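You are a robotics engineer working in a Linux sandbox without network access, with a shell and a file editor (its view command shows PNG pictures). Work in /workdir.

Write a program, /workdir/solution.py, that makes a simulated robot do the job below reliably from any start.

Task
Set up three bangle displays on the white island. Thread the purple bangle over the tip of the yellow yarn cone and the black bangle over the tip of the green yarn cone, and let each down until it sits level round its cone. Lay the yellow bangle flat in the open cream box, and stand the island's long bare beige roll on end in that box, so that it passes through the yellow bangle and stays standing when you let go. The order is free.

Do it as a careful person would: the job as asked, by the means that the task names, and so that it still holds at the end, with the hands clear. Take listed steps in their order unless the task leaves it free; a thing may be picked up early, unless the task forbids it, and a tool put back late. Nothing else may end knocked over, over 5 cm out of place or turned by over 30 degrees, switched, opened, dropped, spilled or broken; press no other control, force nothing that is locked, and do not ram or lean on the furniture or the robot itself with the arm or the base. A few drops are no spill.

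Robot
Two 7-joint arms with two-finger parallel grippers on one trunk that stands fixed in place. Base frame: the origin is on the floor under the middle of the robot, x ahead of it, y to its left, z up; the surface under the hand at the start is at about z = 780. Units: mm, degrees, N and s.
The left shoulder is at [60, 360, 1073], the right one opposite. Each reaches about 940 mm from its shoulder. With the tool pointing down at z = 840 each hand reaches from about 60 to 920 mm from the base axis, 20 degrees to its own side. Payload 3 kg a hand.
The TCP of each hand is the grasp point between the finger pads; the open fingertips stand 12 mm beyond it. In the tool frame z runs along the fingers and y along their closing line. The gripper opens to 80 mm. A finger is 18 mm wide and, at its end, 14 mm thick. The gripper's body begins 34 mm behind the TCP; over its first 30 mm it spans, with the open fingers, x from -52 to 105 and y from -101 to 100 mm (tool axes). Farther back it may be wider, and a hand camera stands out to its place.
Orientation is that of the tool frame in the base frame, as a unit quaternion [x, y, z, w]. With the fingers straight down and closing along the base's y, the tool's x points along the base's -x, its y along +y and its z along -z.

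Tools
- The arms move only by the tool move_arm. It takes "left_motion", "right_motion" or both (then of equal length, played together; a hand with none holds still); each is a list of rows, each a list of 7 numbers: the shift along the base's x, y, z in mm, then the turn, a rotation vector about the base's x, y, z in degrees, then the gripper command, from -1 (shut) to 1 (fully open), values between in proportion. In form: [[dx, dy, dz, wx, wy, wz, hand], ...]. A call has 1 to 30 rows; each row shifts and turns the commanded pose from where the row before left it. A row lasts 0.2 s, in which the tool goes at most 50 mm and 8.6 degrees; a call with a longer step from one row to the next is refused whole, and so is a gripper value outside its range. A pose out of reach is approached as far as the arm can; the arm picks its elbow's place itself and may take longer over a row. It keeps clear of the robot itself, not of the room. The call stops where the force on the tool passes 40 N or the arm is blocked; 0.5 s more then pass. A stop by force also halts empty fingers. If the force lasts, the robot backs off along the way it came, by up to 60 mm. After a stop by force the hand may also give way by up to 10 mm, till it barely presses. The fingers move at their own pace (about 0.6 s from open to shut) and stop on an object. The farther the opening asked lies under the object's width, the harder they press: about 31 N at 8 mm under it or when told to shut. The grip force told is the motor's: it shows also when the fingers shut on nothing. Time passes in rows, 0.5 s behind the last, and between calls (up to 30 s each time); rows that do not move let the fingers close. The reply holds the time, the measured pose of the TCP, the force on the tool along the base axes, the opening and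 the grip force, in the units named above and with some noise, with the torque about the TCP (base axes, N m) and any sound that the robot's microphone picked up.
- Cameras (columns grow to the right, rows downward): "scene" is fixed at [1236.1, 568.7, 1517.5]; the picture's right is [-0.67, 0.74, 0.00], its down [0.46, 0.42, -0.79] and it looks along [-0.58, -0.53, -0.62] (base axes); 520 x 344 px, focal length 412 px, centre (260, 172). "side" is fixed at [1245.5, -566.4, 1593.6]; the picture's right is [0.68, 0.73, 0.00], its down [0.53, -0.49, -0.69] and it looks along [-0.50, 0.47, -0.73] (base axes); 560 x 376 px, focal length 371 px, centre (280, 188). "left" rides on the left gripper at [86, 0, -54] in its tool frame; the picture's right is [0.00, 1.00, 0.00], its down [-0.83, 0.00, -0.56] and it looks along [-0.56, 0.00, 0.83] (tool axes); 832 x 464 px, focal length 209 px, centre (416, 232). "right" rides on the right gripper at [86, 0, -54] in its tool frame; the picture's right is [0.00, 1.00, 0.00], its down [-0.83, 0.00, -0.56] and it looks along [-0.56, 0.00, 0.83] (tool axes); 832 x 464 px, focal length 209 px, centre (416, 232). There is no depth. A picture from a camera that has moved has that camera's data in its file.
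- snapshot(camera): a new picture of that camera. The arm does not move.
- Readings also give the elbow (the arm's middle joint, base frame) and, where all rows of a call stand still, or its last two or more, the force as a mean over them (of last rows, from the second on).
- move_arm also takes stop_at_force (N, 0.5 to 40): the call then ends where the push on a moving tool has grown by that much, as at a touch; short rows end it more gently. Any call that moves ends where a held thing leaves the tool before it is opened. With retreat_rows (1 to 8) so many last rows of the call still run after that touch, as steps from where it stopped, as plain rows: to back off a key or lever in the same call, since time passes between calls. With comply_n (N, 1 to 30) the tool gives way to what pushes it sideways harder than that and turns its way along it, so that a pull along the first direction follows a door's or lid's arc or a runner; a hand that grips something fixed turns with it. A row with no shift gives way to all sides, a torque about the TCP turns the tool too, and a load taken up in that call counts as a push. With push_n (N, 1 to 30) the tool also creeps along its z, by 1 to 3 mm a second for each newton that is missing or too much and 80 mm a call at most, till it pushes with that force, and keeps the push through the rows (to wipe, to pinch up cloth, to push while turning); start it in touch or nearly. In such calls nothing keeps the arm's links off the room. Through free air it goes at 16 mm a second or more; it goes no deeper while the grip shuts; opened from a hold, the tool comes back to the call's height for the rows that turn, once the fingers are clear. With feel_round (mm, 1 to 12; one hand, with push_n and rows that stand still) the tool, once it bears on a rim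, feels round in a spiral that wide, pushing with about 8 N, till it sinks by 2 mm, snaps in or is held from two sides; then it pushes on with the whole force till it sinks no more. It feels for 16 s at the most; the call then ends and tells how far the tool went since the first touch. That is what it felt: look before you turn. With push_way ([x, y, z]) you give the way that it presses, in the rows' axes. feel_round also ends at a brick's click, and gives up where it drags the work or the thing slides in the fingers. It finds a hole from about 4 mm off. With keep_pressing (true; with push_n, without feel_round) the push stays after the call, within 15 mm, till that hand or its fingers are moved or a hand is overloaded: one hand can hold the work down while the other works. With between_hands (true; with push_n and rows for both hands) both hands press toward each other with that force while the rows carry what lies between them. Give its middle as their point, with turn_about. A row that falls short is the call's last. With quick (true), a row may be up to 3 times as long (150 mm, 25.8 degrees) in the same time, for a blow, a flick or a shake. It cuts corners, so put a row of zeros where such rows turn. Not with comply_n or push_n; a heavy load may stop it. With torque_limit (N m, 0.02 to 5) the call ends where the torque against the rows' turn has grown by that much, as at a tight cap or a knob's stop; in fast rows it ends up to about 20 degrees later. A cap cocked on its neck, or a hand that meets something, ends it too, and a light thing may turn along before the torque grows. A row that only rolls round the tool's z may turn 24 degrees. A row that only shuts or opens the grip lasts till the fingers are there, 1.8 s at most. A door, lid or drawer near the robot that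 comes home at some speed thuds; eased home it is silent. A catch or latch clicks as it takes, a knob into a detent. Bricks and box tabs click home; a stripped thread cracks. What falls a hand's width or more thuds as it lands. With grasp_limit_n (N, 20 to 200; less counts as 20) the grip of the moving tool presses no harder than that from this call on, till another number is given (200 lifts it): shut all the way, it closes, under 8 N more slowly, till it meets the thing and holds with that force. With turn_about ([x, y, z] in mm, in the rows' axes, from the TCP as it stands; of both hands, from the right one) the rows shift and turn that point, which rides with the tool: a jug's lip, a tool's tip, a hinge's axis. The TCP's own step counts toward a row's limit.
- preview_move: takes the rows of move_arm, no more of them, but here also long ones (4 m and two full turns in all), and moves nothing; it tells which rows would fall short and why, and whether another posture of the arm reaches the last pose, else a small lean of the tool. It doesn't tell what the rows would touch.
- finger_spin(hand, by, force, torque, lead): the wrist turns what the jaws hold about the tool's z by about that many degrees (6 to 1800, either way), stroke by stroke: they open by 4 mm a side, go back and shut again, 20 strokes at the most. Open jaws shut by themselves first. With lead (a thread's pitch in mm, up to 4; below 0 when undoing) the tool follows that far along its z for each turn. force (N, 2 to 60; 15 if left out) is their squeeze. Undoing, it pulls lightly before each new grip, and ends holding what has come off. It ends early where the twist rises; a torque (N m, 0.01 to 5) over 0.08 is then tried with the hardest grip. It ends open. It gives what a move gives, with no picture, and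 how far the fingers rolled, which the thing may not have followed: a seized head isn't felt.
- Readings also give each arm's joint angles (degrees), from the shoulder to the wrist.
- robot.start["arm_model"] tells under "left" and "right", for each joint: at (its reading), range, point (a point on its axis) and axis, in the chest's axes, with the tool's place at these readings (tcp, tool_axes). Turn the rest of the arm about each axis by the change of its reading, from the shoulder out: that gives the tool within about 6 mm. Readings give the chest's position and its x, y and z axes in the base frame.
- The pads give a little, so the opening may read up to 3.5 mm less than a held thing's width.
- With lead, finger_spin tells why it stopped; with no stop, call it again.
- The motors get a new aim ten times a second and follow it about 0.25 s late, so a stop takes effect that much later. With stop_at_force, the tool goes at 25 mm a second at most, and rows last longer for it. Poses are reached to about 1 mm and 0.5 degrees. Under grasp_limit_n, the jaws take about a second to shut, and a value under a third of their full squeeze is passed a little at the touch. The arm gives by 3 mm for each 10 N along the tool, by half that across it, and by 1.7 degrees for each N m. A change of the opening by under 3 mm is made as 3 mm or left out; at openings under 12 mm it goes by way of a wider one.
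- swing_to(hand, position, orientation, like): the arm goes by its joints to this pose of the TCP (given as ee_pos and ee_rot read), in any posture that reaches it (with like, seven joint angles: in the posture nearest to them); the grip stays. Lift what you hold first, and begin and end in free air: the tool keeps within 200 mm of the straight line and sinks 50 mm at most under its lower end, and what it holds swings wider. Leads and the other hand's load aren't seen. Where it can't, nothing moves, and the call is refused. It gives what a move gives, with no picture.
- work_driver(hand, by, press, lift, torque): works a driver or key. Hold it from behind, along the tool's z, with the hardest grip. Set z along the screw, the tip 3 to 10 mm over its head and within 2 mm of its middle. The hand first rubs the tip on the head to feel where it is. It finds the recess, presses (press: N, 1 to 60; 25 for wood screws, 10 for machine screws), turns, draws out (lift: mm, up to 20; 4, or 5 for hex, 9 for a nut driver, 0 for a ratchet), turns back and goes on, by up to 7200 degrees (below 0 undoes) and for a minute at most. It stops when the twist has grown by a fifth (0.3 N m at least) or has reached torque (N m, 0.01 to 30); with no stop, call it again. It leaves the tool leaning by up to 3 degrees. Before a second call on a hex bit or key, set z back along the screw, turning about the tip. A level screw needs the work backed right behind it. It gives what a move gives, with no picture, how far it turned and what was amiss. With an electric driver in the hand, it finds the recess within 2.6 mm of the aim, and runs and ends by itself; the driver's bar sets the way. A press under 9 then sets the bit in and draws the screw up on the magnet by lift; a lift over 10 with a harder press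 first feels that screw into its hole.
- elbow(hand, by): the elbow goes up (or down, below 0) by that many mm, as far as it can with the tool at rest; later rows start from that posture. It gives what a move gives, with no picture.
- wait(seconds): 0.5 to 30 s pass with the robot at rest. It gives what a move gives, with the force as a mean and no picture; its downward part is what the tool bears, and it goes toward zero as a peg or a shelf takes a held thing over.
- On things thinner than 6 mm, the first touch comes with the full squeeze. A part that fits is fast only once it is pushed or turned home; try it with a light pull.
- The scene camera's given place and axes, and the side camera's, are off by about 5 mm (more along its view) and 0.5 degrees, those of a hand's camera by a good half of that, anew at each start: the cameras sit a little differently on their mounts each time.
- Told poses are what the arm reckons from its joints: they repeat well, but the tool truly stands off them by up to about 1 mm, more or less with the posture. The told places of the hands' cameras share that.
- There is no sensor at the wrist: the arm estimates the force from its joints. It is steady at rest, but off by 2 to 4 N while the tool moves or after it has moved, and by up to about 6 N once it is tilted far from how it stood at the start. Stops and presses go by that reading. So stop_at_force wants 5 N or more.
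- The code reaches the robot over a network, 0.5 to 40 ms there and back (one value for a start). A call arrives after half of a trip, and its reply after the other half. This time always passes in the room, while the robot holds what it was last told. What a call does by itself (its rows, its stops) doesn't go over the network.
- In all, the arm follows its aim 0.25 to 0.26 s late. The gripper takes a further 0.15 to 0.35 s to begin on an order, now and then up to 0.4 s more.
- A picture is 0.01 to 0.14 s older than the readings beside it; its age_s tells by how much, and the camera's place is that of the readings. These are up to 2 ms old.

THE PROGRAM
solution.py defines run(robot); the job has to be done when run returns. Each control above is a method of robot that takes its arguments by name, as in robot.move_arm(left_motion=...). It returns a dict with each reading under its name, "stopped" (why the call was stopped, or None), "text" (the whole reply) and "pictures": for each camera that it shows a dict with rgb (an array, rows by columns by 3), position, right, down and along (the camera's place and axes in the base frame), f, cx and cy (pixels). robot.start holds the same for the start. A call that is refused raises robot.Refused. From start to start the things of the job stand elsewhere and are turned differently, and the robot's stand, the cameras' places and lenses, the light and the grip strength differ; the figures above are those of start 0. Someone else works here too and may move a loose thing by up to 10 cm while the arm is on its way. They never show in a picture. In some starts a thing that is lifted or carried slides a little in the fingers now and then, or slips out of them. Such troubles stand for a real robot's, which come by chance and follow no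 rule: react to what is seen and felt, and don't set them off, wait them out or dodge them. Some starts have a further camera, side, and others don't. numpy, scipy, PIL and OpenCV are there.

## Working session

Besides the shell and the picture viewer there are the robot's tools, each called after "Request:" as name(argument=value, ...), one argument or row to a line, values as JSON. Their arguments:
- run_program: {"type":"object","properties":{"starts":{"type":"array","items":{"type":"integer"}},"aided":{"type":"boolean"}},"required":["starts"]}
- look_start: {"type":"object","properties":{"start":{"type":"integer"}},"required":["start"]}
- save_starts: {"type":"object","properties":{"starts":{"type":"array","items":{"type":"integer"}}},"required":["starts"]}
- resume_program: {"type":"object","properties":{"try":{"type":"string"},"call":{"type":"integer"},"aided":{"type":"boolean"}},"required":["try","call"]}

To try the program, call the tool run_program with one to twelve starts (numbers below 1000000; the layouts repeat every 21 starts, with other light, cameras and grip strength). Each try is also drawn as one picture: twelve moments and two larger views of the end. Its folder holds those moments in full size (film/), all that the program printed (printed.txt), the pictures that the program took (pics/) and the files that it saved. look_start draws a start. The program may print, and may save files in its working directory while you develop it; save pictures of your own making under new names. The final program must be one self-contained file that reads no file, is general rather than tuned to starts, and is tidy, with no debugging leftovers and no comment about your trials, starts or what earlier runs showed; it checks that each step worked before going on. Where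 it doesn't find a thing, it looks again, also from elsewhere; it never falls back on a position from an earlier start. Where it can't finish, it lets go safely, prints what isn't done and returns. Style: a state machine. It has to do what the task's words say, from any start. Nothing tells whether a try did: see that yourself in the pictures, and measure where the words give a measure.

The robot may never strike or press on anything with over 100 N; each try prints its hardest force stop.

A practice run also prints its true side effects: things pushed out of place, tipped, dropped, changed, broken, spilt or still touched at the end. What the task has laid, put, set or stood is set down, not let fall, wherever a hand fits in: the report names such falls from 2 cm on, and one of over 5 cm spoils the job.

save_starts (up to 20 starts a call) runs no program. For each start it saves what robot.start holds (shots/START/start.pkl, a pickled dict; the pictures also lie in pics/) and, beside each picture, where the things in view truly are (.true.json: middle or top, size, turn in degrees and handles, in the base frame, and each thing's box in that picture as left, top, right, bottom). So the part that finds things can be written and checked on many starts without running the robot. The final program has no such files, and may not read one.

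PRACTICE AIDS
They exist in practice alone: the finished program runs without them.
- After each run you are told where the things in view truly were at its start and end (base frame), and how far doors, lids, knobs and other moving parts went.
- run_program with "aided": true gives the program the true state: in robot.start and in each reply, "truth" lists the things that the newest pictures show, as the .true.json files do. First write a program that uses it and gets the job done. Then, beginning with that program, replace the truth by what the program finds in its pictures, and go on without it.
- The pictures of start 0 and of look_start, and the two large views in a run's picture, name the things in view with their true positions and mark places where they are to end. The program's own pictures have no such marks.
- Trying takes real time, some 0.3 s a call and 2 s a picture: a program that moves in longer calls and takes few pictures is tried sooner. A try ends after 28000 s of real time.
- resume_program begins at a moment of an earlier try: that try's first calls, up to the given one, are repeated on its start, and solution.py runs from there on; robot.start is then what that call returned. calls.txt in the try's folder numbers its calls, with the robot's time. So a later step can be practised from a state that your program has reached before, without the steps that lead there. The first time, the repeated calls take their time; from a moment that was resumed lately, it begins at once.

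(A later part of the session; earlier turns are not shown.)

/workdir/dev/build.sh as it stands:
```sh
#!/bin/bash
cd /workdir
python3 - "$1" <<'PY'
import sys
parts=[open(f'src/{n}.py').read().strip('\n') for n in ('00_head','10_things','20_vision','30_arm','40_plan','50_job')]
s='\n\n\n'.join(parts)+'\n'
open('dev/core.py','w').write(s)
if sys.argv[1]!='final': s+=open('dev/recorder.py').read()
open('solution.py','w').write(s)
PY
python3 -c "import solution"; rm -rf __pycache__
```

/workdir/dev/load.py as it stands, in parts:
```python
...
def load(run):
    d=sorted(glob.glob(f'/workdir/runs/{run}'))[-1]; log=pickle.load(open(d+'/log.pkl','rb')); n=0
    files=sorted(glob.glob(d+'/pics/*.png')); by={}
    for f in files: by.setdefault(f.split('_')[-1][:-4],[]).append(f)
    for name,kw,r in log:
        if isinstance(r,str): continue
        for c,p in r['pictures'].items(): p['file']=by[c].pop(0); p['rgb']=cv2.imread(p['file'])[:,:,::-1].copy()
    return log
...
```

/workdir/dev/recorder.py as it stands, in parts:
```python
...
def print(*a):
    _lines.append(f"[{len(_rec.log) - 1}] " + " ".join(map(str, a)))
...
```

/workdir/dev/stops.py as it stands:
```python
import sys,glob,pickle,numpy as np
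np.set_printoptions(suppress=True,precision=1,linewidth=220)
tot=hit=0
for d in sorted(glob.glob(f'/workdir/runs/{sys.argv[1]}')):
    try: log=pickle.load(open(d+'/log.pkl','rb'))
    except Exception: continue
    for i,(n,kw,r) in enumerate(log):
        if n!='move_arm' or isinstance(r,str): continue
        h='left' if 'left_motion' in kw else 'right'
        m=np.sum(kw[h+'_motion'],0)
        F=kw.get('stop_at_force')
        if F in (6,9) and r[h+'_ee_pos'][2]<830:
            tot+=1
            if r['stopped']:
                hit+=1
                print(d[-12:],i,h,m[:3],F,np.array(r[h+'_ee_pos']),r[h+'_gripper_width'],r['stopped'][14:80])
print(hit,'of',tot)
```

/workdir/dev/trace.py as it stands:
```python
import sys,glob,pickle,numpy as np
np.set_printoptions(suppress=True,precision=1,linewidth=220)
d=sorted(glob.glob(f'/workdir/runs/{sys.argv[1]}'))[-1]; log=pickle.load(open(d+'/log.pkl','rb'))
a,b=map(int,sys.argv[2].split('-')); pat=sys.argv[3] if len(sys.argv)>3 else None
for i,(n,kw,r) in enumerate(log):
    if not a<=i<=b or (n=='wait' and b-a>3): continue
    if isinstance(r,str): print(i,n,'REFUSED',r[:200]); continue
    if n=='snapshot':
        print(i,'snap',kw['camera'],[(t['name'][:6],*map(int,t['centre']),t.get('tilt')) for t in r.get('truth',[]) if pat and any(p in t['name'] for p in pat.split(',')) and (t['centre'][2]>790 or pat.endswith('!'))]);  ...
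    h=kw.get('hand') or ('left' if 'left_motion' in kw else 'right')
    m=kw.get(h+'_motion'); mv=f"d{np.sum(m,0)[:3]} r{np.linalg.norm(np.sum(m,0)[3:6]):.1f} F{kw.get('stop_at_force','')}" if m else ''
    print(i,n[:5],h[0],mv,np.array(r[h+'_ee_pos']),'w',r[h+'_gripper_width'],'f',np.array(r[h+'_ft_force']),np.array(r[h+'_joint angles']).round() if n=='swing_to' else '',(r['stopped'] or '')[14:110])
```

Request:
run_program(
  starts=[332,334,335,336,337,338,339,340,341,342,343,344],
)

```text
start 332: the program ran to its end; ended at 343 s after 240 calls; force stops 0; side effects: none; picture: runs/029_start332/film.png
truly, at the start (base frame, mm): bangle middle [887.0, 384.0, 788.0], turned 130.0 degrees; yarn cone middle [866.0, 197.0, 847.0], turned -12.0 degrees; bangle middle [752.0, -402.0, 788.0], turned -3.0 degrees; yarn cone middle [715.0, -207.0, 847.0], turned -94.0 degrees; bangle middle [735.0, 99.0, 788.0], turned 106.0 degrees; small gift box middle [837.0, -139.0, 802.0], turned -171.0 degrees; bracelet roll middle [607.0, -156.0, 801.0], turned 96.0 degrees; bangle middle [610.0, -350.0, 788.0], turned -90.0 degrees
truly, at the end (base frame, mm): bangle middle [866.0, 197.0, 878.0], turned 158.0 degrees; yarn cone middle [866.0, 197.0, 847.0], turned -11.0 degrees; bangle middle [715.0, -208.0, 876.0], turned 10.0 degrees; yarn cone middle [715.0, -208.0, 847.0], turned -95.0 degrees; bangle middle [834.0, -139.0, 792.0], turned 52.0 degrees; small gift box middle [837.0, -139.0, 802.0], turned -171.0 degrees; bracelet roll middle [836.0, -139.0, 919.0], turned 140.0 degrees; snap press lever middle [888.0, -540.0, 1100.0], turned to -0.0 degrees (shut 0.0, open 48.0)
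truly, parts that move: snap press lever turns from 0 (shut) to 48 (open) degrees: -0 at the start, -0 to -0 on the way, -0 at the end; snap press ram slides from 0 (shut) to 40 (open) mm: -0 at the start, -0 to -0 on the way, -0 at the end; island bracelet drawer slides from 0 (shut) to 336 (open) mm: 0 at the start, 0 to 0 on the way, 0 at the end; island shell drawer slides from 0 (shut) to 336 (open) mm: 0 at the start, 0 to 0 on the way, 0 at the end; hat stretcher crank turns from 0 (shut) to 360 (open) degrees: 0 at the start, 0 to 0 on the way, 0 at the end; island ribbon drawer slides from 0 (shut) to 336 (open) mm: 0 at the start, 0 to 0 on the way, 0 at the end; hat stretcher block slides from -22 (shut) to 0 (open) mm: 0 at the start, 0 to 0 on the way, 0 at the end
[149] Setback: the roll is not in the right hand.

start 334: the program ran to its end; ended at 295 s after 199 calls; force stops 0; side effects: none; picture: runs/029_start334/film.png
truly, at the start (base frame, mm): bangle middle [521.0, 456.0, 788.0], turned -15.0 degrees; yarn cone middle [766.0, 322.0, 847.0], turned 1.0 degrees; bangle middle [652.0, -331.0, 788.0], turned 1.0 degrees; yarn cone middle [864.0, -137.0, 847.0], turned 69.0 degrees; bangle middle [499.0, 250.0, 788.0], turned 18.0 degrees; small gift box middle [697.0, -30.0, 802.0], turned 142.0 degrees; bracelet roll middle [561.0, -230.0, 801.0], turned -177.0 degrees; bangle middle [501.0, -350.0, 788.0], turned -90.0 degrees
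truly, at the end (base frame, mm): bangle middle [766.0, 322.0, 876.0], turned -59.0 degrees; yarn cone middle [766.0, 322.0, 847.0], turned 1.0 degrees; bangle middle [864.0, -138.0, 878.0], turned -39.0 degrees; yarn cone middle [864.0, -137.0, 847.0], turned 69.0 degrees; bangle middle [699.0, -29.0, 792.0], turned 2.0 degrees; small gift box middle [697.0, -30.0, 802.0], turned 142.0 degrees; bracelet roll middle [698.0, -30.0, 919.0], turned 86.0 degrees; snap press lever middle [888.0, -540.0, 1100.0], turned to -0.0 degrees (shut 0.0, open 48.0)
truly, parts that move: snap press lever turns from 0 (shut) to 48 (open) degrees: -0 at the start, -0 to -0 on the way, -0 at the end; snap press ram slides from 0 (shut) to 40 (open) mm: -0 at the start, -0 to -0 on the way, -0 at the end; island bracelet drawer slides from 0 (shut) to 336 (open) mm: 0 at the start, 0 to 0 on the way, 0 at the end; island shell drawer slides from 0 (shut) to 336 (open) mm: 0 at the start, 0 to 0 on the way, 0 at the end; island ribbon drawer slides from 0 (shut) to 336 (open) mm: 0 at the start, 0 to 0 on the way, 0 at the end; hat stretcher crank turns from 0 (shut) to 360 (open) degrees: 0 at the start, 0 to 0 on the way, 0 at the end; hat stretcher block slides from -22 (shut) to 0 (open) mm: 0 at the start, 0 to 0 on the way, 0 at the end

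start 335: the program ran to its end; ended at 432 s after 289 calls; force stops 0; side effects: none; picture: runs/029_start335/film.png
truly, at the start (base frame, mm): bangle middle [750.0, 201.0, 788.0], turned 126.0 degrees; yarn cone middle [874.0, 255.0, 847.0], turned -48.0 degrees; bangle middle [642.0, -262.0, 788.0], turned 2.0 degrees; yarn cone middle [788.0, -214.0, 847.0], turned -156.0 degrees; bangle middle [542.0, 348.0, 788.0], turned -146.0 degrees; small gift box middle [662.0, -143.0, 802.0], turned -171.0 degrees; bracelet roll middle [521.0, 46.0, 801.0], turned -77.0 degrees; bangle middle [523.0, -400.0, 788.0], turned -90.0 degrees
truly, at the end (base frame, mm): bangle middle [873.0, 255.0, 878.0], turned 128.0 degrees; yarn cone middle [873.0, 254.0, 847.0], turned -48.0 degrees; bangle middle [789.0, -214.0, 877.0], turned 10.0 degrees; yarn cone middle [788.0, -214.0, 847.0], turned -156.0 degrees; bangle middle [662.0, -144.0, 792.0], turned -162.0 degrees; small gift box middle [662.0, -143.0, 802.0], turned -171.0 degrees; bracelet roll middle [662.0, -141.0, 919.0], turned 85.0 degrees; snap press lever middle [888.0, -590.0, 1100.0], turned to -0.0 degrees (shut 0.0, open 48.0)
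truly, parts that move: snap press lever turns from 0 (shut) to 48 (open) degrees: -0 at the start, -0 to -0 on the way, -0 at the end; snap press ram slides from 0 (shut) to 40 (open) mm: -0 at the start, -0 to -0 on the way, -0 at the end; island bracelet drawer slides from 0 (shut) to 336 (open) mm: 0 at the start, 0 to 0 on the way, 0 at the end; island shell drawer slides from 0 (shut) to 336 (open) mm: 0 at the start, 0 to 0 on the way, 0 at the end; island ribbon drawer slides from 0 (shut) to 336 (open) mm: 0 at the start, 0 to 0 on the way, 0 at the end; hat stretcher crank turns from 0 (shut) to 360 (open) degrees: 0 at the start, 0 to 0 on the way, 0 at the end; hat stretcher block slides from -22 (shut) to 0 (open) mm: 0 at the start, 0 to 0 on the way, 0 at the end
[39] Setback: the purple bangle is not in the left hand.
[119] Setback: the black bangle is not in the right hand.

start 336: the program ran to its end; ended at 362 s after 246 calls; force stops 0; side effects: none; picture: runs/029_start336/film.png
truly, at the start (base frame, mm): bangle middle [768.0, 373.0, 788.0], turned -121.0 degrees; yarn cone middle [837.0, 61.0, 847.0], turned -102.0 degrees; bangle middle [821.0, -458.0, 788.0], turned 64.0 degrees; yarn cone middle [778.0, -323.0, 847.0], turned 38.0 degrees; bangle middle [518.0, -50.0, 788.0], turned 95.0 degrees; small gift box middle [804.0, -147.0, 802.0], turned 91.0 degrees; bracelet roll middle [637.0, -35.0, 801.0], turned 108.0 degrees; bangle middle [615.0, -400.0, 788.0], turned -90.0 degrees
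truly, at the end (base frame, mm): bangle middle [837.0, 61.0, 878.0], turned -170.0 degrees; yarn cone middle [837.0, 61.0, 847.0], turned -102.0 degrees; bangle middle [778.0, -323.0, 878.0], turned -13.0 degrees; yarn cone middle [778.0, -323.0, 847.0], turned 38.0 degrees; bangle middle [804.0, -147.0, 792.0], turned 78.0 degrees; small gift box middle [804.0, -147.0, 802.0], turned 91.0 degrees; bracelet roll middle [804.0, -149.0, 919.0], turned 50.0 degrees; snap press lever middle [888.0, -590.0, 1100.0], turned to -0.0 degrees (shut 0.0, open 48.0)
truly, parts that move: snap press lever turns from 0 (shut) to 48 (open) degrees: -0 at the start, -0 to -0 on the way, -0 at the end; snap press ram slides from 0 (shut) to 40 (open) mm: -0 at the start, -0 to -0 on the way, -0 at the end; island bracelet drawer slides from 0 (shut) to 336 (open) mm: 0 at the start, 0 to 0 on the way, 0 at the end; island shell drawer slides from 0 (shut) to 336 (open) mm: 0 at the start, 0 to 0 on the way, 0 at the end; hat stretcher crank turns from 0 (shut) to 360 (open) degrees: 0 at the start, 0 to 0 on the way, 0 at the end; hat stretcher block slides from -22 (shut) to 0 (open) mm: 0 at the start, 0 to 0 on the way, 0 at the end; island ribbon drawer slides from 0 (shut) to 336 (open) mm: 0 at the start, 0 to 0 on the way, 0 at the end

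start 337: the program ran to its end; ended at 280 s after 192 calls; force stops 0; side effects: none; picture: runs/029_start337/film.png
truly, at the start (base frame, mm): bangle middle [879.0, 341.0, 788.0], turned 30.0 degrees; yarn cone middle [859.0, -2.0, 847.0], turned 136.0 degrees; bangle middle [914.0, -408.0, 788.0], turned 104.0 degrees; yarn cone middle [711.0, -244.0, 847.0], turned 115.0 degrees; bangle middle [789.0, 135.0, 788.0], turned -107.0 degrees; small gift box middle [717.0, -43.0, 802.0], turned -21.0 degrees; bracelet roll middle [519.0, -148.0, 801.0], turned 65.0 degrees; bangle middle [628.0, -400.0, 788.0], turned -90.0 degrees; island bracelet drawer middle [616.0, 358.0, 653.0], slid to 0.0 (shut 0.0, open 336.0)
truly, at the end (base frame, mm): bangle middle [860.0, -2.0, 879.0], turned -7.0 degrees; yarn cone middle [859.0, -2.0, 847.0], turned 135.0 degrees; bangle middle [711.0, -244.0, 878.0], turned 45.0 degrees; yarn cone middle [711.0, -244.0, 847.0], turned 115.0 degrees; bangle middle [718.0, -43.0, 792.0], turned -48.0 degrees; small gift box middle [717.0, -43.0, 802.0], turned -21.0 degrees; bracelet roll middle [717.0, -42.0, 919.0], turned -65.0 degrees; snap press lever middle [888.0, -590.0, 1100.0], turned to -0.0 degrees (shut 0.0, open 48.0)
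truly, parts that move: island bracelet drawer slides from 0 (shut) to 336 (open) mm: 0 at the start, 0 to 0 on the way, 0 at the end; snap press lever turns from 0 (shut) to 48 (open) degrees: -0 at the start, -0 to -0 on the way, -0 at the end; snap press ram slides from 0 (shut) to 40 (open) mm: -0 at the start, -0 to -0 on the way, -0 at the end; hat stretcher crank turns from 0 (shut) to 360 (open) degrees: 0 at the start, 0 to 0 on the way, 0 at the end; island shell drawer slides from 0 (shut) to 336 (open) mm: 0 at the start, 0 to 0 on the way, 0 at the end; hat stretcher nut slides from -1 (shut) to 26 (open) mm: 0 at the start, 0 to 0 on the way, 0 at the end; hat stretcher block slides from -22 (shut) to 0 (open) mm: 0 at the start, 0 to 0 on the way, 0 at the end

start 338: the program ran to its end; ended at 307 s after 203 calls; force stops 0; side effects: none; picture: runs/029_start338/film.png
truly, at the start (base frame, mm): bangle middle [644.0, 268.0, 788.0], turned -34.0 degrees; yarn cone middle [915.0, 216.0, 847.0], turned 154.0 degrees; bangle middle [748.0, -354.0, 788.0], turned -119.0 degrees; yarn cone middle [742.0, -197.0, 847.0], turned -148.0 degrees; bangle middle [696.0, 90.0, 788.0], turned -139.0 degrees; small gift box middle [635.0, -55.0, 802.0], turned -90.0 degrees; bracelet roll middle [517.0, -141.0, 801.0], turned -102.0 degrees; bangle middle [538.0, -400.0, 788.0], turned -90.0 degrees
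truly, at the end (base frame, mm): bangle middle [915.0, 216.0, 877.0], turned -83.0 degrees; yarn cone middle [915.0, 216.0, 847.0], turned 154.0 degrees; bangle middle [742.0, -197.0, 877.0], turned -91.0 degrees; yarn cone middle [742.0, -197.0, 847.0], turned -148.0 degrees; bangle middle [635.0, -56.0, 792.0], turned 172.0 degrees; small gift box middle [635.0, -55.0, 802.0], turned -90.0 degrees; bracelet roll middle [635.0, -55.0, 919.0], turned 177.0 degrees; snap press lever middle [888.0, -590.0, 1100.0], turned to -0.0 degrees (shut 0.0, open 48.0)
truly, parts that move: snap press lever turns from 0 (shut) to 48 (open) degrees: -0 at the start, -0 to -0 on the way, -0 at the end; snap press ram slides from 0 (shut) to 40 (open) mm: -0 at the start, -0 to -0 on the way, -0 at the end; island bracelet drawer slides from 0 (shut) to 336 (open) mm: 0 at the start, 0 to 0 on the way, 0 at the end; island shell drawer slides from 0 (shut) to 336 (open) mm: 0 at the start, 0 to 0 on the way, 0 at the end; hat stretcher crank turns from 0 (shut) to 360 (open) degrees: 0 at the start, 0 to 0 on the way, 0 at the end; island ribbon drawer slides from 0 (shut) to 336 (open) mm: 0 at the start, 0 to 0 on the way, 0 at the end; hat stretcher block slides from -22 (shut) to 0 (open) mm: 0 at the start, 0 to 0 on the way, 0 at the end

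start 339: the program ran to its end; ended at 302 s after 212 calls; force stops 0; side effects: none; picture: runs/029_start339/film.png
truly, at the start (base frame, mm): bangle middle [680.0, 394.0, 788.0], turned -95.0 degrees; yarn cone middle [668.0, 95.0, 847.0], turned -178.0 degrees; bangle middle [608.0, -545.0, 788.0], turned -75.0 degrees; yarn cone middle [759.0, -84.0, 847.0], turned -48.0 degrees; bangle middle [731.0, 207.0, 788.0], turned 23.0 degrees; small gift box middle [781.0, 43.0, 802.0], turned 95.0 degrees; bracelet roll middle [509.0, -100.0, 801.0], turned -90.0 degrees; bangle middle [529.0, -400.0, 788.0], turned -90.0 degrees; island bracelet drawer middle [616.0, 358.0, 653.0], slid to 0.0 (shut 0.0, open 336.0)
truly, at the end (base frame, mm): bangle middle [668.0, 95.0, 878.0], turned -125.0 degrees; yarn cone middle [668.0, 95.0, 847.0], turned -178.0 degrees; bangle middle [759.0, -85.0, 878.0], turned -46.0 degrees; yarn cone middle [759.0, -84.0, 847.0], turned -48.0 degrees; bangle middle [780.0, 43.0, 792.0], turned 71.0 degrees; small gift box middle [781.0, 43.0, 802.0], turned 95.0 degrees; bracelet roll middle [782.0, 41.0, 919.0], turned -160.0 degrees; snap press lever middle [888.0, -590.0, 1100.0], turned to -0.0 degrees (shut 0.0, open 48.0)
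truly, parts that move: island bracelet drawer slides from 0 (shut) to 336 (open) mm: 0 at the start, 0 to 0 on the way, 0 at the end; snap press lever turns from 0 (shut) to 48 (open) degrees: -0 at the start, -0 to -0 on the way, -0 at the end; snap press ram slides from 0 (shut) to 40 (open) mm: -0 at the start, -0 to -0 on the way, -0 at the end; island shell drawer slides from 0 (shut) to 336 (open) mm: 0 at the start, 0 to 0 on the way, 0 at the end; island ribbon drawer slides from 0 (shut) to 336 (open) mm: 0 at the start, 0 to 0 on the way, 0 at the end; hat stretcher crank turns from 0 (shut) to 360 (open) degrees: 0 at the start, 0 to 0 on the way, 0 at the end

start 340: the program ran to its end; ended at 347 s after 236 calls; force stops 0; side effects: none; picture: runs/029_start340/film.png
truly, at the start (base frame, mm): bangle middle [668.0, 462.0, 788.0], turned 159.0 degrees; yarn cone middle [833.0, 14.0, 847.0], turned 22.0 degrees; bangle middle [858.0, -336.0, 788.0], turned 24.0 degrees; yarn cone middle [662.0, -153.0, 847.0], turned 44.0 degrees; bangle middle [645.0, 147.0, 788.0], turned -40.0 degrees; small gift box middle [692.0, -15.0, 802.0], turned 104.0 degrees; bracelet roll middle [550.0, -50.0, 801.0], turned -90.0 degrees; bangle middle [570.0, -350.0, 788.0], turned -90.0 degrees
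truly, at the end (base frame, mm): bangle middle [833.0, 14.0, 877.0], turned 98.0 degrees; yarn cone middle [833.0, 14.0, 847.0], turned 22.0 degrees; bangle middle [662.0, -154.0, 878.0], turned 9.0 degrees; yarn cone middle [662.0, -153.0, 847.0], turned 44.0 degrees; bangle middle [693.0, -15.0, 792.0], turned -42.0 degrees; small gift box middle [692.0, -15.0, 802.0], turned 104.0 degrees; bracelet roll middle [693.0, -13.0, 919.0], turned -153.0 degrees
truly, parts that move: snap press lever turns from 0 (shut) to 48 (open) degrees: -0 at the start, -0 to -0 on the way, -0 at the end; snap press ram slides from 0 (shut) to 40 (open) mm: -0 at the start, -0 to -0 on the way, -0 at the end; island bracelet drawer slides from 0 (shut) to 336 (open) mm: 0 at the start, 0 to 0 on the way, 0 at the end; island shell drawer slides from 0 (shut) to 336 (open) mm: 0 at the start, 0 to 0 on the way, 0 at the end; hat stretcher crank turns from 0 (shut) to 360 (open) degrees: 0 at the start, 0 to 0 on the way, 0 at the end; island ribbon drawer slides from 0 (shut) to 336 (open) mm: 0 at the start, 0 to 0 on the way, 0 at the end

start 341: the program ran to its end; ended at 299 s after 202 calls; force stops 0; side effects: none; picture: runs/029_start341/film.png
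truly, at the start (base frame, mm): bangle middle [804.0, 259.0, 788.0], turned -73.0 degrees; yarn cone middle [788.0, -8.0, 847.0], turned 179.0 degrees; bangle middle [735.0, -445.0, 788.0], turned 41.0 degrees; yarn cone middle [856.0, -113.0, 847.0], turned 84.0 degrees; bangle middle [506.0, 290.0, 788.0], turned -115.0 degrees; small gift box middle [660.0, -66.0, 802.0], turned 11.0 degrees; bracelet roll middle [507.0, -56.0, 801.0], turned -75.0 degrees; bangle middle [580.0, -359.0, 788.0], turned -90.0 degrees; snap press lever middle [888.0, -590.0, 1100.0], turned to -0.0 degrees (shut 0.0, open 48.0); leather tab middle [730.0, -570.0, 782.0], turned -84.0 degrees; leather tab middle [775.0, -570.0, 782.0], turned -90.0 degrees; snap press ram middle [890.0, -590.0, 925.0], slid to -0.0 (shut 0.0, open 40.0); island ribbon drawer middle [616.0, -468.0, 653.0], slid to 0.0 (shut 0.0, open 336.0)
truly, at the end (base frame, mm): bangle middle [788.0, -8.0, 878.0], turned -111.0 degrees; yarn cone middle [788.0, -8.0, 847.0], turned 179.0 degrees; bangle middle [856.0, -113.0, 877.0], turned -153.0 degrees; yarn cone middle [856.0, -113.0, 847.0], turned 84.0 degrees; bangle middle [660.0, -67.0, 792.0], turned -149.0 degrees; small gift box middle [660.0, -66.0, 802.0], turned 11.0 degrees; bracelet roll middle [658.0, -67.0, 919.0], turned -111.0 degrees; snap press lever middle [888.0, -590.0, 1100.0], turned to -0.0 degrees (shut 0.0, open 48.0)
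truly, parts that move: snap press lever turns from 0 (shut) to 48 (open) degrees: -0 at the start, -0 to -0 on the way, -0 at the end; snap press ram slides from 0 (shut) to 40 (open) mm: -0 at the start, -0 to -0 on the way, -0 at the end; island ribbon drawer slides from 0 (shut) to 336 (open) mm: 0 at the start, 0 to 0 on the way, 0 at the end; island bracelet drawer slides from 0 (shut) to 336 (open) mm: 0 at the start, 0 to 0 on the way, 0 at the end; island shell drawer slides from 0 (shut) to 336 (open) mm: 0 at the start, 0 to 0 on the way, 0 at the end; hat stretcher crank turns from 0 (shut) to 360 (open) degrees: 0 at the start, 0 to 0 on the way, 0 at the end; hat stretcher block slides from -22 (shut) to 0 (open) mm: 0 at the start, 0 to 0 on the way, 0 at the end

start 342: the program ran to its end; ended at 356 s after 236 calls; force stops 0; side effects: none; picture: runs/029_start342/film.png
truly, at the start (base frame, mm): bangle middle [684.0, 309.0, 788.0], turned 151.0 degrees; yarn cone middle [780.0, 194.0, 847.0], turned 87.0 degrees; bangle middle [790.0, -428.0, 788.0], turned 80.0 degrees; yarn cone middle [920.0, -412.0, 847.0], turned -50.0 degrees; bangle middle [654.0, 129.0, 788.0], turned 20.0 degrees; small gift box middle [671.0, -208.0, 802.0], turned -28.0 degrees; bracelet roll middle [573.0, -16.0, 801.0], turned 175.0 degrees; bangle middle [490.0, -400.0, 788.0], turned -90.0 degrees
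truly, at the end (base frame, mm): bangle middle [780.0, 194.0, 878.0], turned 142.0 degrees; yarn cone middle [780.0, 194.0, 847.0], turned 86.0 degrees; bangle middle [920.0, -413.0, 878.0], turned 112.0 degrees; yarn cone middle [920.0, -412.0, 847.0], turned -50.0 degrees; bangle middle [670.0, -209.0, 792.0], turned -13.0 degrees; small gift box middle [671.0, -208.0, 802.0], turned -28.0 degrees; bracelet roll middle [668.0, -213.0, 919.0], turned 126.0 degrees; snap press lever middle [888.0, -590.0, 1100.0], turned to -0.0 degrees (shut 0.0, open 48.0)
truly, parts that move: snap press lever turns from 0 (shut) to 48 (open) degrees: -0 at the start, -0 to -0 on the way, -0 at the end; snap press ram slides from 0 (shut) to 40 (open) mm: -0 at the start, -0 to -0 on the way, -0 at the end; island bracelet drawer slides from 0 (shut) to 336 (open) mm: 0 at the start, 0 to 0 on the way, 0 at the end; island shell drawer slides from 0 (shut) to 336 (open) mm: 0 at the start, 0 to 0 on the way, 0 at the end; hat stretcher crank turns from 0 (shut) to 360 (open) degrees: 0 at the start, 0 to 0 on the way, 0 at the end; hat stretcher block slides from -22 (shut) to 0 (open) mm: 0 at the start, 0 to 0 on the way, 0 at the end; island ribbon drawer slides from 0 (shut) to 336 (open) mm: 0 at the start, 0 to 0 on the way, 0 at the end; hat stretcher nut slides from -1 (shut) to 26 (open) mm: 0 at the start, 0 to 0 on the way, 0 at the end
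[141] Setback: the roll is not in the right hand.

start 343: the program ran to its end; ended at 429 s after 289 calls; force stops 0; side effects: none; picture: runs/029_start343/film.png
truly, at the start (base frame, mm): bangle middle [684.0, 97.0, 788.0], turned 71.0 degrees; yarn cone middle [802.0, -144.0, 847.0], turned -164.0 degrees; bangle middle [661.0, -305.0, 788.0], turned 116.0 degrees; yarn cone middle [861.0, -428.0, 847.0], turned 15.0 degrees; bangle middle [612.0, 210.0, 788.0], turned 8.0 degrees; small gift box middle [852.0, 11.0, 802.0], turned -9.0 degrees; bracelet roll middle [565.0, -150.0, 801.0], turned -90.0 degrees; bangle middle [585.0, -450.0, 788.0], turned -90.0 degrees
truly, at the end (base frame, mm): bangle middle [802.0, -144.0, 878.0], turned 6.0 degrees; yarn cone middle [802.0, -144.0, 847.0], turned -164.0 degrees; bangle middle [862.0, -429.0, 879.0], turned -53.0 degrees; yarn cone middle [861.0, -428.0, 847.0], turned 15.0 degrees; bangle middle [852.0, 11.0, 792.0], turned -67.0 degrees; small gift box middle [854.0, 11.0, 802.0], turned -9.0 degrees; bracelet roll middle [857.0, 17.0, 919.0], turned -151.0 degrees
truly, parts that move: snap press lever turns from 0 (shut) to 48 (open) degrees: -0 at the start, -0 to -0 on the way, -0 at the end; snap press ram slides from 0 (shut) to 40 (open) mm: -0 at the start, -0 to -0 on the way, -0 at the end; island bracelet drawer slides from 0 (shut) to 336 (open) mm: 0 at the start, 0 to 0 on the way, 0 at the end; island shell drawer slides from 0 (shut) to 336 (open) mm: 0 at the start, 0 to 0 on the way, 0 at the end; hat stretcher crank turns from 0 (shut) to 360 (open) degrees: 0 at the start, 0 to 0 on the way, 0 at the end; island ribbon drawer slides from 0 (shut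) to 336 (open) mm: 0 at the start, 0 to 0 on the way, 0 at the end; hat stretcher block slides from -22 (shut) to 0 (open) mm: 0 at the start, 0 to 0 on the way, 0 at the end; hat stretcher nut slides from -1 (shut) to 26 (open) mm: 0 at the start, 0 to 0 on the way, 0 at the end
[44] Setback: the purple bangle is not in the left hand.
[196] Setback: the roll is not in the right hand.

start 344: the program ran to its end; ended at 284 s after 199 calls; force stops 0; side effects: none; picture: runs/029_start344/film.png
truly, at the start (base frame, mm): bangle middle [834.0, 393.0, 788.0], turned 23.0 degrees; yarn cone middle [873.0, 238.0, 847.0], turned -170.0 degrees; bangle middle [618.0, -304.0, 788.0], turned -86.0 degrees; yarn cone middle [816.0, -308.0, 847.0], turned -102.0 degrees; bangle middle [710.0, 318.0, 788.0], turned 154.0 degrees; small gift box middle [809.0, 52.0, 802.0], turned -165.0 degrees; bracelet roll middle [522.0, -194.0, 801.0], turned 91.0 degrees; bangle middle [546.0, -400.0, 788.0], turned -90.0 degrees
truly, at the end (base frame, mm): bangle middle [873.0, 238.0, 878.0], turned 20.0 degrees; yarn cone middle [873.0, 238.0, 847.0], turned -170.0 degrees; bangle middle [816.0, -308.0, 877.0], turned -26.0 degrees; yarn cone middle [816.0, -308.0, 847.0], turned -102.0 degrees; bangle middle [810.0, 52.0, 792.0], turned 153.0 degrees; small gift box middle [809.0, 52.0, 802.0], turned -165.0 degrees; bracelet roll middle [812.0, 55.0, 919.0], turned 67.0 degrees; snap press lever middle [888.0, -590.0, 1100.0], turned to -0.0 degrees (shut 0.0, open 48.0)
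truly, parts that move: snap press lever turns from 0 (shut) to 48 (open) degrees: -0 at the start, -0 to -0 on the way, -0 at the end; snap press ram slides from 0 (shut) to 40 (open) mm: -0 at the start, -0 to -0 on the way, -0 at the end; island bracelet drawer slides from 0 (shut) to 336 (open) mm: 0 at the start, 0 to 0 on the way, 0 at the end; island shell drawer slides from 0 (shut) to 336 (open) mm: 0 at the start, 0 to 0 on the way, 0 at the end; hat stretcher crank turns from 0 (shut) to 360 (open) degrees: 0 at the start, 0 to 0 on the way, 0 at the end; island ribbon drawer slides from 0 (shut) to 336 (open) mm: 0 at the start, 0 to 0 on the way, 0 at the end; hat stretcher block slides from -22 (shut) to 0 (open) mm: 0 at the start, 0 to 0 on the way, 0 at the end; hat stretcher nut slides from -1 (shut) to 26 (open) mm: 0 at the start, 0 to 0 on the way, 0 at the end
```

```bash
cd /workdir && python3 dev/stops.py '029_*'; for a in "029_start335 35-40" "029_start335 113-120" "029_start343 36-45" "029_start342 136-142" "029_start343 188-197" "029_start332 143-150"; do echo == $a; python3 dev/trace.py $a | cut -c1-200; done
```

```text
0 of 83
== 029_start335 35-40
36 snap left []
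37 move_ l d[18.6 18.1 -3. ] r0.2 F6 [747.1 196.5 797.3] w 80.1 f [-0.7  1.9  0.2]  
38 move_ l d[0. 0. 0.] r0.0 F [746.9 196.9 797.4] w 75.9 f [-1.1  2.4  0.1]  
39 move_ l d[  0.   0. 110.] r0.0 F [747.3 198.1 878.2] w 28.0 f [-1.1  1.1 -0.7]   6 (left hand): the held thing left the tool; the commanded pose is now the measured one
== 029_start335 113-120
113 snap right []
114 move_ r d[  0.1   0.7 -40.3] r0.4 F6 [ 641.4 -292.8  800.5] w 80.1 f [-2.5  2.4  1.6]  
116 snap right []
117 move_ r d[ 0.5 26.3 -2.7] r0.4 F6 [ 642.5 -266.5  797.6] w 80.1 f [0.4 0.3 0.8]  
118 move_ r d[0. 0. 0.] r0.0 F [ 642.6 -266.5  797.6] w 77.0 f [0.3 0.5 0.9]  
119 move_ r d[  0.   0. 110.] r0.0 F [ 643.  -267.1  898.8] w 28.0 f [-1.9 -0.5  1.2]   8 (right hand): the held thing left the tool; the commanded pose is now the measured one
== 029_start343 36-45
36 snap left []
37 move_ l d[  0.5  -0.5 -39.5] r0.3 F6 [669.5  71.3 800.4] w 80.2 f [-0.3 -1.7  0.9]  
39 snap left []
40 move_ l d[12.8 22.  -2.2] r0.3 F6 [682.3  93.6 797.8] w 80.2 f [-0.1 -0.7  0.5]  
41 move_ l d[0. 0. 0.] r0.0 F [682.4  93.6 798.1] w 75.6 f [-1.8  0.   0.5]  
42 move_ l d[  0.   0. 110.] r0.0 F [682.3  93.4 908.2] w 65.7 f [-2.5 -0.3 -0.1]   8 (left hand): the held thing left the tool; the commanded pose is now the measured one
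44 snap left []
== 029_start342 136-142
136 move_ r d[ -0.2   2.6 -79.9] r0.2 F [603.5 -18.7 842.5] w 74.0 f [1.  1.2 1. ]  
138 snap right []
139 move_ r d[ -0.6  -0.2 -40.6] r0.2 F6 [602.4 -19.1 801.2] w 74.0 f [0.4 0.  0.8]  
140 move_ r d[0. 0. 0.] r0.0 F [602.5 -19.3 801.3] w 41.3 f [0.7 0.  1.2]  
141 move_ r d[  0.   0. 110.] r0.0 F [602.3 -18.6 864.8] w 0.0 f [0.2 1.9 0.2]   5 (right hand): the held thing left the tool; the commanded pose is now the measured one
== 029_start343 188-197
188 swing r  [ 565.9 -206.4  922. ] w 74.1 f [0.5 0.3 0.9] [ 18.   9.  -1. 131.   0.  40. -73.] 
190 snap right []
191 move_ r d[ -1.1  -3.2 -80.3] r0.3 F [ 565.1 -210.2  841.7] w 74.1 f [-0.2  0.4 -0.2]  
193 snap right []
194 move_ r d[ -0.3   0.  -39.6] r0.3 F6 [ 564.8 -210.2  802.1] w 74.1 f [-0.7 -0.1 -0.5]  
195 move_ r d[0. 0. 0.] r0.0 F [ 564.8 -210.2  802.2] w 40.7 f [-1.4 -0.5 -0.9]  
196 move_ r d[  0.   0. 110.] r0.0 F [ 564.9 -210.5  857.7] w 0.0 f [ 0.4  0.5 -2.6]   5 (right hand): the held thing left the tool; the commanded pose is now the measured one
== 029_start332 143-150
143 snap right []
144 move_ r d[ -1.1  -2.1 -80.1] r0.4 F [ 601.5 -100.5  842.1] w 74.0 f [-1.4  0.3  0.6]  
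146 snap right []
147 move_ r d[ -0.5   0.5 -40.1] r0.4 F6 [ 600.7 -100.   802.3] w 74.0 f [ 1.  -0.3  1.2]  
148 move_ r d[0. 0. 0.] r0.0 F [ 600.6 -100.   802.3] w 40.8 f [ 1.1 -0.3  1.1]  
149 move_ r d[  0.   0. 110.] r0.0 F [599.9 -99.9 912.3] w 32.0 f [ 0.1  0.7 -1.1]   8 (right hand): the held thing left the tool; the commanded pose is now the measured one
```

```bash
cd /workdir && cp dev/final_v1.py solution.py
```

```text
(no output)
```

Request:
run_program(
  starts=[335,343],
)

```text
start 335: the program ran to its end; ended at 304 s after 207 calls; force stops 0; side effects: none; picture: runs/030_start335/film.png
truly, at the start (base frame, mm): bangle middle [750.0, 201.0, 788.0], turned 126.0 degrees; yarn cone middle [874.0, 255.0, 847.0], turned -48.0 degrees; bangle middle [642.0, -262.0, 788.0], turned 2.0 degrees; yarn cone middle [788.0, -214.0, 847.0], turned -156.0 degrees; bangle middle [542.0, 348.0, 788.0], turned -146.0 degrees; small gift box middle [662.0, -143.0, 802.0], turned -171.0 degrees; bracelet roll middle [521.0, 46.0, 801.0], turned -77.0 degrees; bangle middle [523.0, -400.0, 788.0], turned -90.0 degrees
truly, at the end (base frame, mm): bangle middle [874.0, 255.0, 878.0], turned 142.0 degrees; yarn cone middle [874.0, 255.0, 847.0], turned -48.0 degrees; bangle middle [788.0, -214.0, 879.0], turned 1.0 degrees; yarn cone middle [788.0, -214.0, 847.0], turned -156.0 degrees; bangle middle [663.0, -143.0, 792.0], turned -132.0 degrees; small gift box middle [662.0, -143.0, 802.0], turned -171.0 degrees; bracelet roll middle [662.0, -142.0, 919.0], turned 25.0 degrees; snap press lever middle [888.0, -590.0, 1100.0], turned to -0.0 degrees (shut 0.0, open 48.0)
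truly, parts that move: snap press lever turns from 0 (shut) to 48 (open) degrees: -0 at the start, -0 to -0 on the way, -0 at the end; snap press ram slides from 0 (shut) to 40 (open) mm: -0 at the start, -0 to -0 on the way, -0 at the end; island bracelet drawer slides from 0 (shut) to 336 (open) mm: 0 at the start, 0 to 0 on the way, 0 at the end; island shell drawer slides from 0 (shut) to 336 (open) mm: 0 at the start, 0 to 0 on the way, 0 at the end; island ribbon drawer slides from 0 (shut) to 336 (open) mm: 0 at the start, 0 to 0 on the way, 0 at the end; hat stretcher crank turns from 0 (shut) to 360 (open) degrees: 0 at the start, 0 to 0 on the way, 0 at the end; hat stretcher block slides from -22 (shut) to 0 (open) mm: 0 at the start, 0 to 0 on the way, 0 at the end
Done: the purple bangle level round the yellow cone.
Done: the black bangle level round the green cone.
Done: the yellow bangle flat in the box.
Done: the roll on end in the box, through the yellow bangle.

start 343: the program ran to its end; ended at 440 s after 293 calls; force stops 0; side effects: none; picture: runs/030_start343/film.png
truly, at the start (base frame, mm): bangle middle [684.0, 97.0, 788.0], turned 71.0 degrees; yarn cone middle [802.0, -144.0, 847.0], turned -164.0 degrees; bangle middle [661.0, -305.0, 788.0], turned 116.0 degrees; yarn cone middle [861.0, -428.0, 847.0], turned 15.0 degrees; bangle middle [612.0, 210.0, 788.0], turned 8.0 degrees; small gift box middle [852.0, 11.0, 802.0], turned -9.0 degrees; bracelet roll middle [565.0, -150.0, 801.0], turned -90.0 degrees; bangle middle [585.0, -450.0, 788.0], turned -90.0 degrees
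truly, at the end (base frame, mm): bangle middle [802.0, -144.0, 878.0], turned -20.0 degrees; yarn cone middle [802.0, -144.0, 847.0], turned -165.0 degrees; bangle middle [861.0, -429.0, 878.0], turned -49.0 degrees; yarn cone middle [861.0, -429.0, 847.0], turned 14.0 degrees; bangle middle [891.0, 66.0, 792.0], turned -38.0 degrees; small gift box middle [894.0, 66.0, 802.0], turned -9.0 degrees; bracelet roll middle [896.0, 66.0, 919.0], turned -129.0 degrees
truly, parts that move: snap press lever turns from 0 (shut) to 48 (open) degrees: -0 at the start, -0 to -0 on the way, -0 at the end; snap press ram slides from 0 (shut) to 40 (open) mm: -0 at the start, -0 to -0 on the way, -0 at the end; island shell drawer slides from 0 (shut) to 336 (open) mm: 0 at the start, 0 to 0 on the way, 0 at the end; island bracelet drawer slides from 0 (shut) to 336 (open) mm: 0 at the start, 0 to 0 on the way, 0 at the end; hat stretcher crank turns from 0 (shut) to 360 (open) degrees: 0 at the start, 0 to 0 on the way, 0 at the end; island ribbon drawer slides from 0 (shut) to 336 (open) mm: 0 at the start, 0 to 0 on the way, 0 at the end; hat stretcher block slides from -22 (shut) to 0 (open) mm: 0 at the start, 0 to 0 on the way, 0 at the end; hat stretcher nut slides from -1 (shut) to 26 (open) mm: 0 at the start, 0 to 0 on the way, 0 at the end
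Setback: the box is not where it was.
Setback: the roll is not in the left hand.
Done: the purple bangle level round the yellow cone.
Done: the black bangle level round the green cone.
Done: the yellow bangle flat in the box.
Done: the roll on end in the box, through the yellow bangle.
```

```bash
cd /workdir && cat > dev/grips.py <<'EOF'
import sys,glob,pickle,numpy as np
from scipy.spatial.transform import Rotation as R
np.set_printoptions(suppress=True,precision=1,linewidth=220)
for d in sorted(glob.glob(f'/workdir/runs/{sys.argv[1]}')):
    try: log=pickle.load(open(d+'/log.pkl','rb'))
    except Exception: continue
    out=[]
    for i,(n,kw,r) in enumerate(log):
        if n!='move_arm' or isinstance(r,str): continue
        h='left' if 'left_motion' in kw else 'right'
        m=np.array(kw[h+'_motion'])
        if np.all(m[:,:6]==0) and m[0,6]==-1 and r[h+'_gripper_width']>55:
            r2=log[i+1][2]; r0=log[i-1][2]
            tilt=np.degrees(np.arccos(-R.from_quat(r[h+'_ee_rot']).as_matrix()[2,2]))
            out.append(f"{h[0]} t{tilt:.0f} z{r[h+'_ee_pos'][2]:.1f} dt{r['t']-r0['t']:.1f} w{r[h+'_gripper_width']} F{r[h+'_finger_force']:.0f} >w{r2[h+'_gripper_width']} F{r2[h+'_finger_force']:.0f}{' SLIP' if r2['stopped'] else ''}")
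    print(d[-3:],' | '.join(out))
EOF
python3 dev/grips.py '01[569]_*'; echo; python3 dev/grips.py '029_*'
```

```text
t83 l t46 z796.8 dt1.8 w75.3 F33 >w75.3 F33 | r t46 z796.1 dt1.5 w77.1 F33 >w27.0 F0 SLIP | r t46 z796.2 dt1.5 w75.7 F33 >w75.7 F33
t85 l t46 z797.8 dt2.0 w71.4 F38 >w71.4 F38 | r t36 z797.0 dt2.0 w73.5 F38 >w73.5 F38
t86 l t46 z796.4 dt1.5 w76.7 F25 >w76.7 F24 | r t46 z797.2 dt1.8 w77.2 F25 >w77.2 F25
t87 l t46 z796.4 dt1.6 w76.2 F36 >w76.2 F36 | r t46 z796.3 dt1.5 w74.8 F36 >w74.7 F36
t88 l t46 z796.5 dt1.5 w77.1 F27 >w77.1 F28 | r t46 z796.5 dt1.8 w76.0 F27 >w76.0 F27
t89 l t46 z797.5 dt1.5 w77.1 F34 >w77.1 F34 | r t46 z796.1 dt1.5 w75.6 F34 >w75.6 F34
t90 l t46 z796.1 dt1.5 w71.8 F40 >w71.8 F40 | r t46 z796.6 dt1.3 w76.8 F41 >w76.8 F40
t92 l t36 z796.3 dt1.5 w72.2 F30 >w72.2 F30 | r t46 z797.0 dt2.0 w77.2 F30 >w77.2 F30
t93 l t46 z796.4 dt2.0 w72.2 F40 >w72.2 F40 | r t46 z797.3 dt1.8 w71.8 F39 >w71.8 F40
t94 l t46 z797.1 dt1.5 w71.7 F35 >w71.7 F35 | r t46 z796.8 dt1.7 w75.3 F35 >w75.3 F35
t96 l t46 z796.8 dt2.0 w71.8 F25 >w21.7 F0 SLIP | l t46 z796.9 dt1.8 w75.9 F26 >w75.9 F25 | r t36 z796.6 dt1.5 w74.0 F25 >w74.0 F25
t97 l t46 z796.3 dt2.1 w75.3 F43 >w75.3 F43 | r t24 z796.9 dt1.6 w71.4 F43 >w71.4 F44
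301 l t46 z796.9 dt1.8 w76.5 F33 >w76.5 F33 | r t46 z796.4 dt2.1 w72.0 F33 >w72.0 F33
302 l t36 z797.2 dt1.8 w71.3 F43 >w71.3 F43 | r t46 z796.8 dt1.8 w76.8 F43 >w76.8 F43
303 l t46 z797.0 dt1.5 w71.4 F37 >w71.4 F37 | r t46 z796.1 dt1.5 w75.4 F37 >w75.4 F37
304 l t46 z796.9 dt1.8 w75.9 F30 >w75.9 F31 | r t46 z796.3 dt1.5 w75.2 F31 >w75.2 F31
305 l t46 z796.6 dt2.0 w75.9 F45 >w75.9 F45 | r t46 z796.8 dt1.5 w71.9 F45 >w71.9 F45
306 l t46 z796.6 dt1.8 w72.3 F24 >w72.3 F24 | r t46 z796.3 dt1.8 w75.4 F24 >w75.4 F24
307 l t46 z796.7 dt2.2 w75.2 F37 >w75.2 F37 | r t46 z796.8 dt2.0 w72.0 F37 >w50.0 F0 SLIP | r t46 z796.7 dt1.5 w72.0 F37 >w72.0 F37
308 l t46 z796.9 dt2.0 w71.5 F39 >w71.5 F39 | r t46 z796.3 dt1.5 w75.0 F39 >w75.0 F39
309 l t46 z796.5 dt1.8 w77.2 F37 >w77.2 F37 | r t46 z797.3 dt1.9 w76.7 F37 >w76.7 F37
310 l t46 z796.8 dt1.6 w72.6 F43 >w72.6 F43 | r t46 z797.3 dt1.5 w76.6 F43 >w76.6 F43
311 l t46 z796.5 dt1.5 w71.6 F27 >w49.6 F0 SLIP | l t46 z796.8 dt1.6 w71.6 F27 >w71.6 F27 | r t24 z797.0 dt2.0 w77.1 F27 >w77.1 F27
312 l t46 z797.1 dt1.3 w71.4 F44 >w71.4 F43 | r t46 z796.6 dt2.0 w74.4 F44 >w74.2 F44
332 l t46 z796.8 dt2.0 w72.0 F36 >w72.0 F36 | r t24 z796.5 dt1.5 w75.2 F37 >w75.2 F36

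332 l t46 z797.8 dt2.0 w72.0 F36 >w72.0 F36 | r t24 z798.6 dt2.0 w72.4 F36 >w72.4 F36
334 l t46 z797.3 dt1.5 w77.0 F38 >w77.0 F38 | r t46 z798.1 dt1.5 w71.5 F38 >w71.5 F38
335 l t46 z797.4 dt2.0 w75.9 F33 >w28.0 F0 SLIP | l t46 z798.2 dt2.0 w71.4 F32 >w71.4 F33 | r t46 z797.6 dt2.3 w77.0 F33 >w28.0 F0 SLIP | r t46 z798.0 dt1.5 w75.6 F33 >w71.7 F32
336 l t46 z798.0 dt1.3 w72.2 F28 >w72.2 F28 | r t46 z797.8 dt1.5 w77.1 F28 >w77.1 F28
337 l t46 z798.5 dt1.6 w74.9 F25 >w74.9 F25 | r t36 z797.8 dt1.6 w74.5 F25 >w74.5 F25
338 l t46 z797.6 dt1.9 w71.6 F44 >w71.6 F44 | r t46 z798.0 dt1.9 w76.8 F44 >w76.8 F44
339 l t46 z798.0 dt1.5 w76.6 F40 >w76.6 F41 | r t46 z797.6 dt1.5 w77.0 F40 >w77.0 F41
340 l t45 z797.1 dt1.6 w71.7 F43 >w71.7 F43 | r t46 z797.5 dt1.8 w71.4 F43 >w71.4 F43
341 l t46 z797.6 dt1.5 w71.6 F21 >w71.6 F21 | r t46 z797.5 dt1.8 w77.2 F21 >w77.2 F21
342 l t46 z797.7 dt2.1 w71.8 F24 >w71.8 F24 | r t46 z797.2 dt1.5 w76.2 F24 >w75.1 F21
343 l t46 z798.1 dt1.9 w75.6 F42 >w65.7 F0 SLIP | l t46 z797.4 dt2.3 w71.4 F42 >w71.4 F42 | r t46 z797.8 dt1.5 w71.4 F42 >w71.4 F42
344 l t36 z798.0 dt1.9 w71.8 F38 >w71.8 F38 | r t36 z797.7 dt1.5 w76.8 F38 >w76.8 F38
```

```bash
cd /workdir && dev/build.sh final && cp solution.py dev/final_v2.py && md5sum solution.py && awk '{ if (length($0) > m) m = length($0) } END { print m }' solution.py && awk '{ if (length($0) > m) m = length($0) } END { print m }' dev/final_v1.py && grep -n "open(\|pickle\|truth\|print(" solution.py
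```

```text
972d82674f6673101c5e181f7ad59503  solution.py
110
110
1221:                print(f"Setback: {setback}.")
1227:            print(f"{'Done' if goal.met() else 'Not done'}: {goal}.")
```

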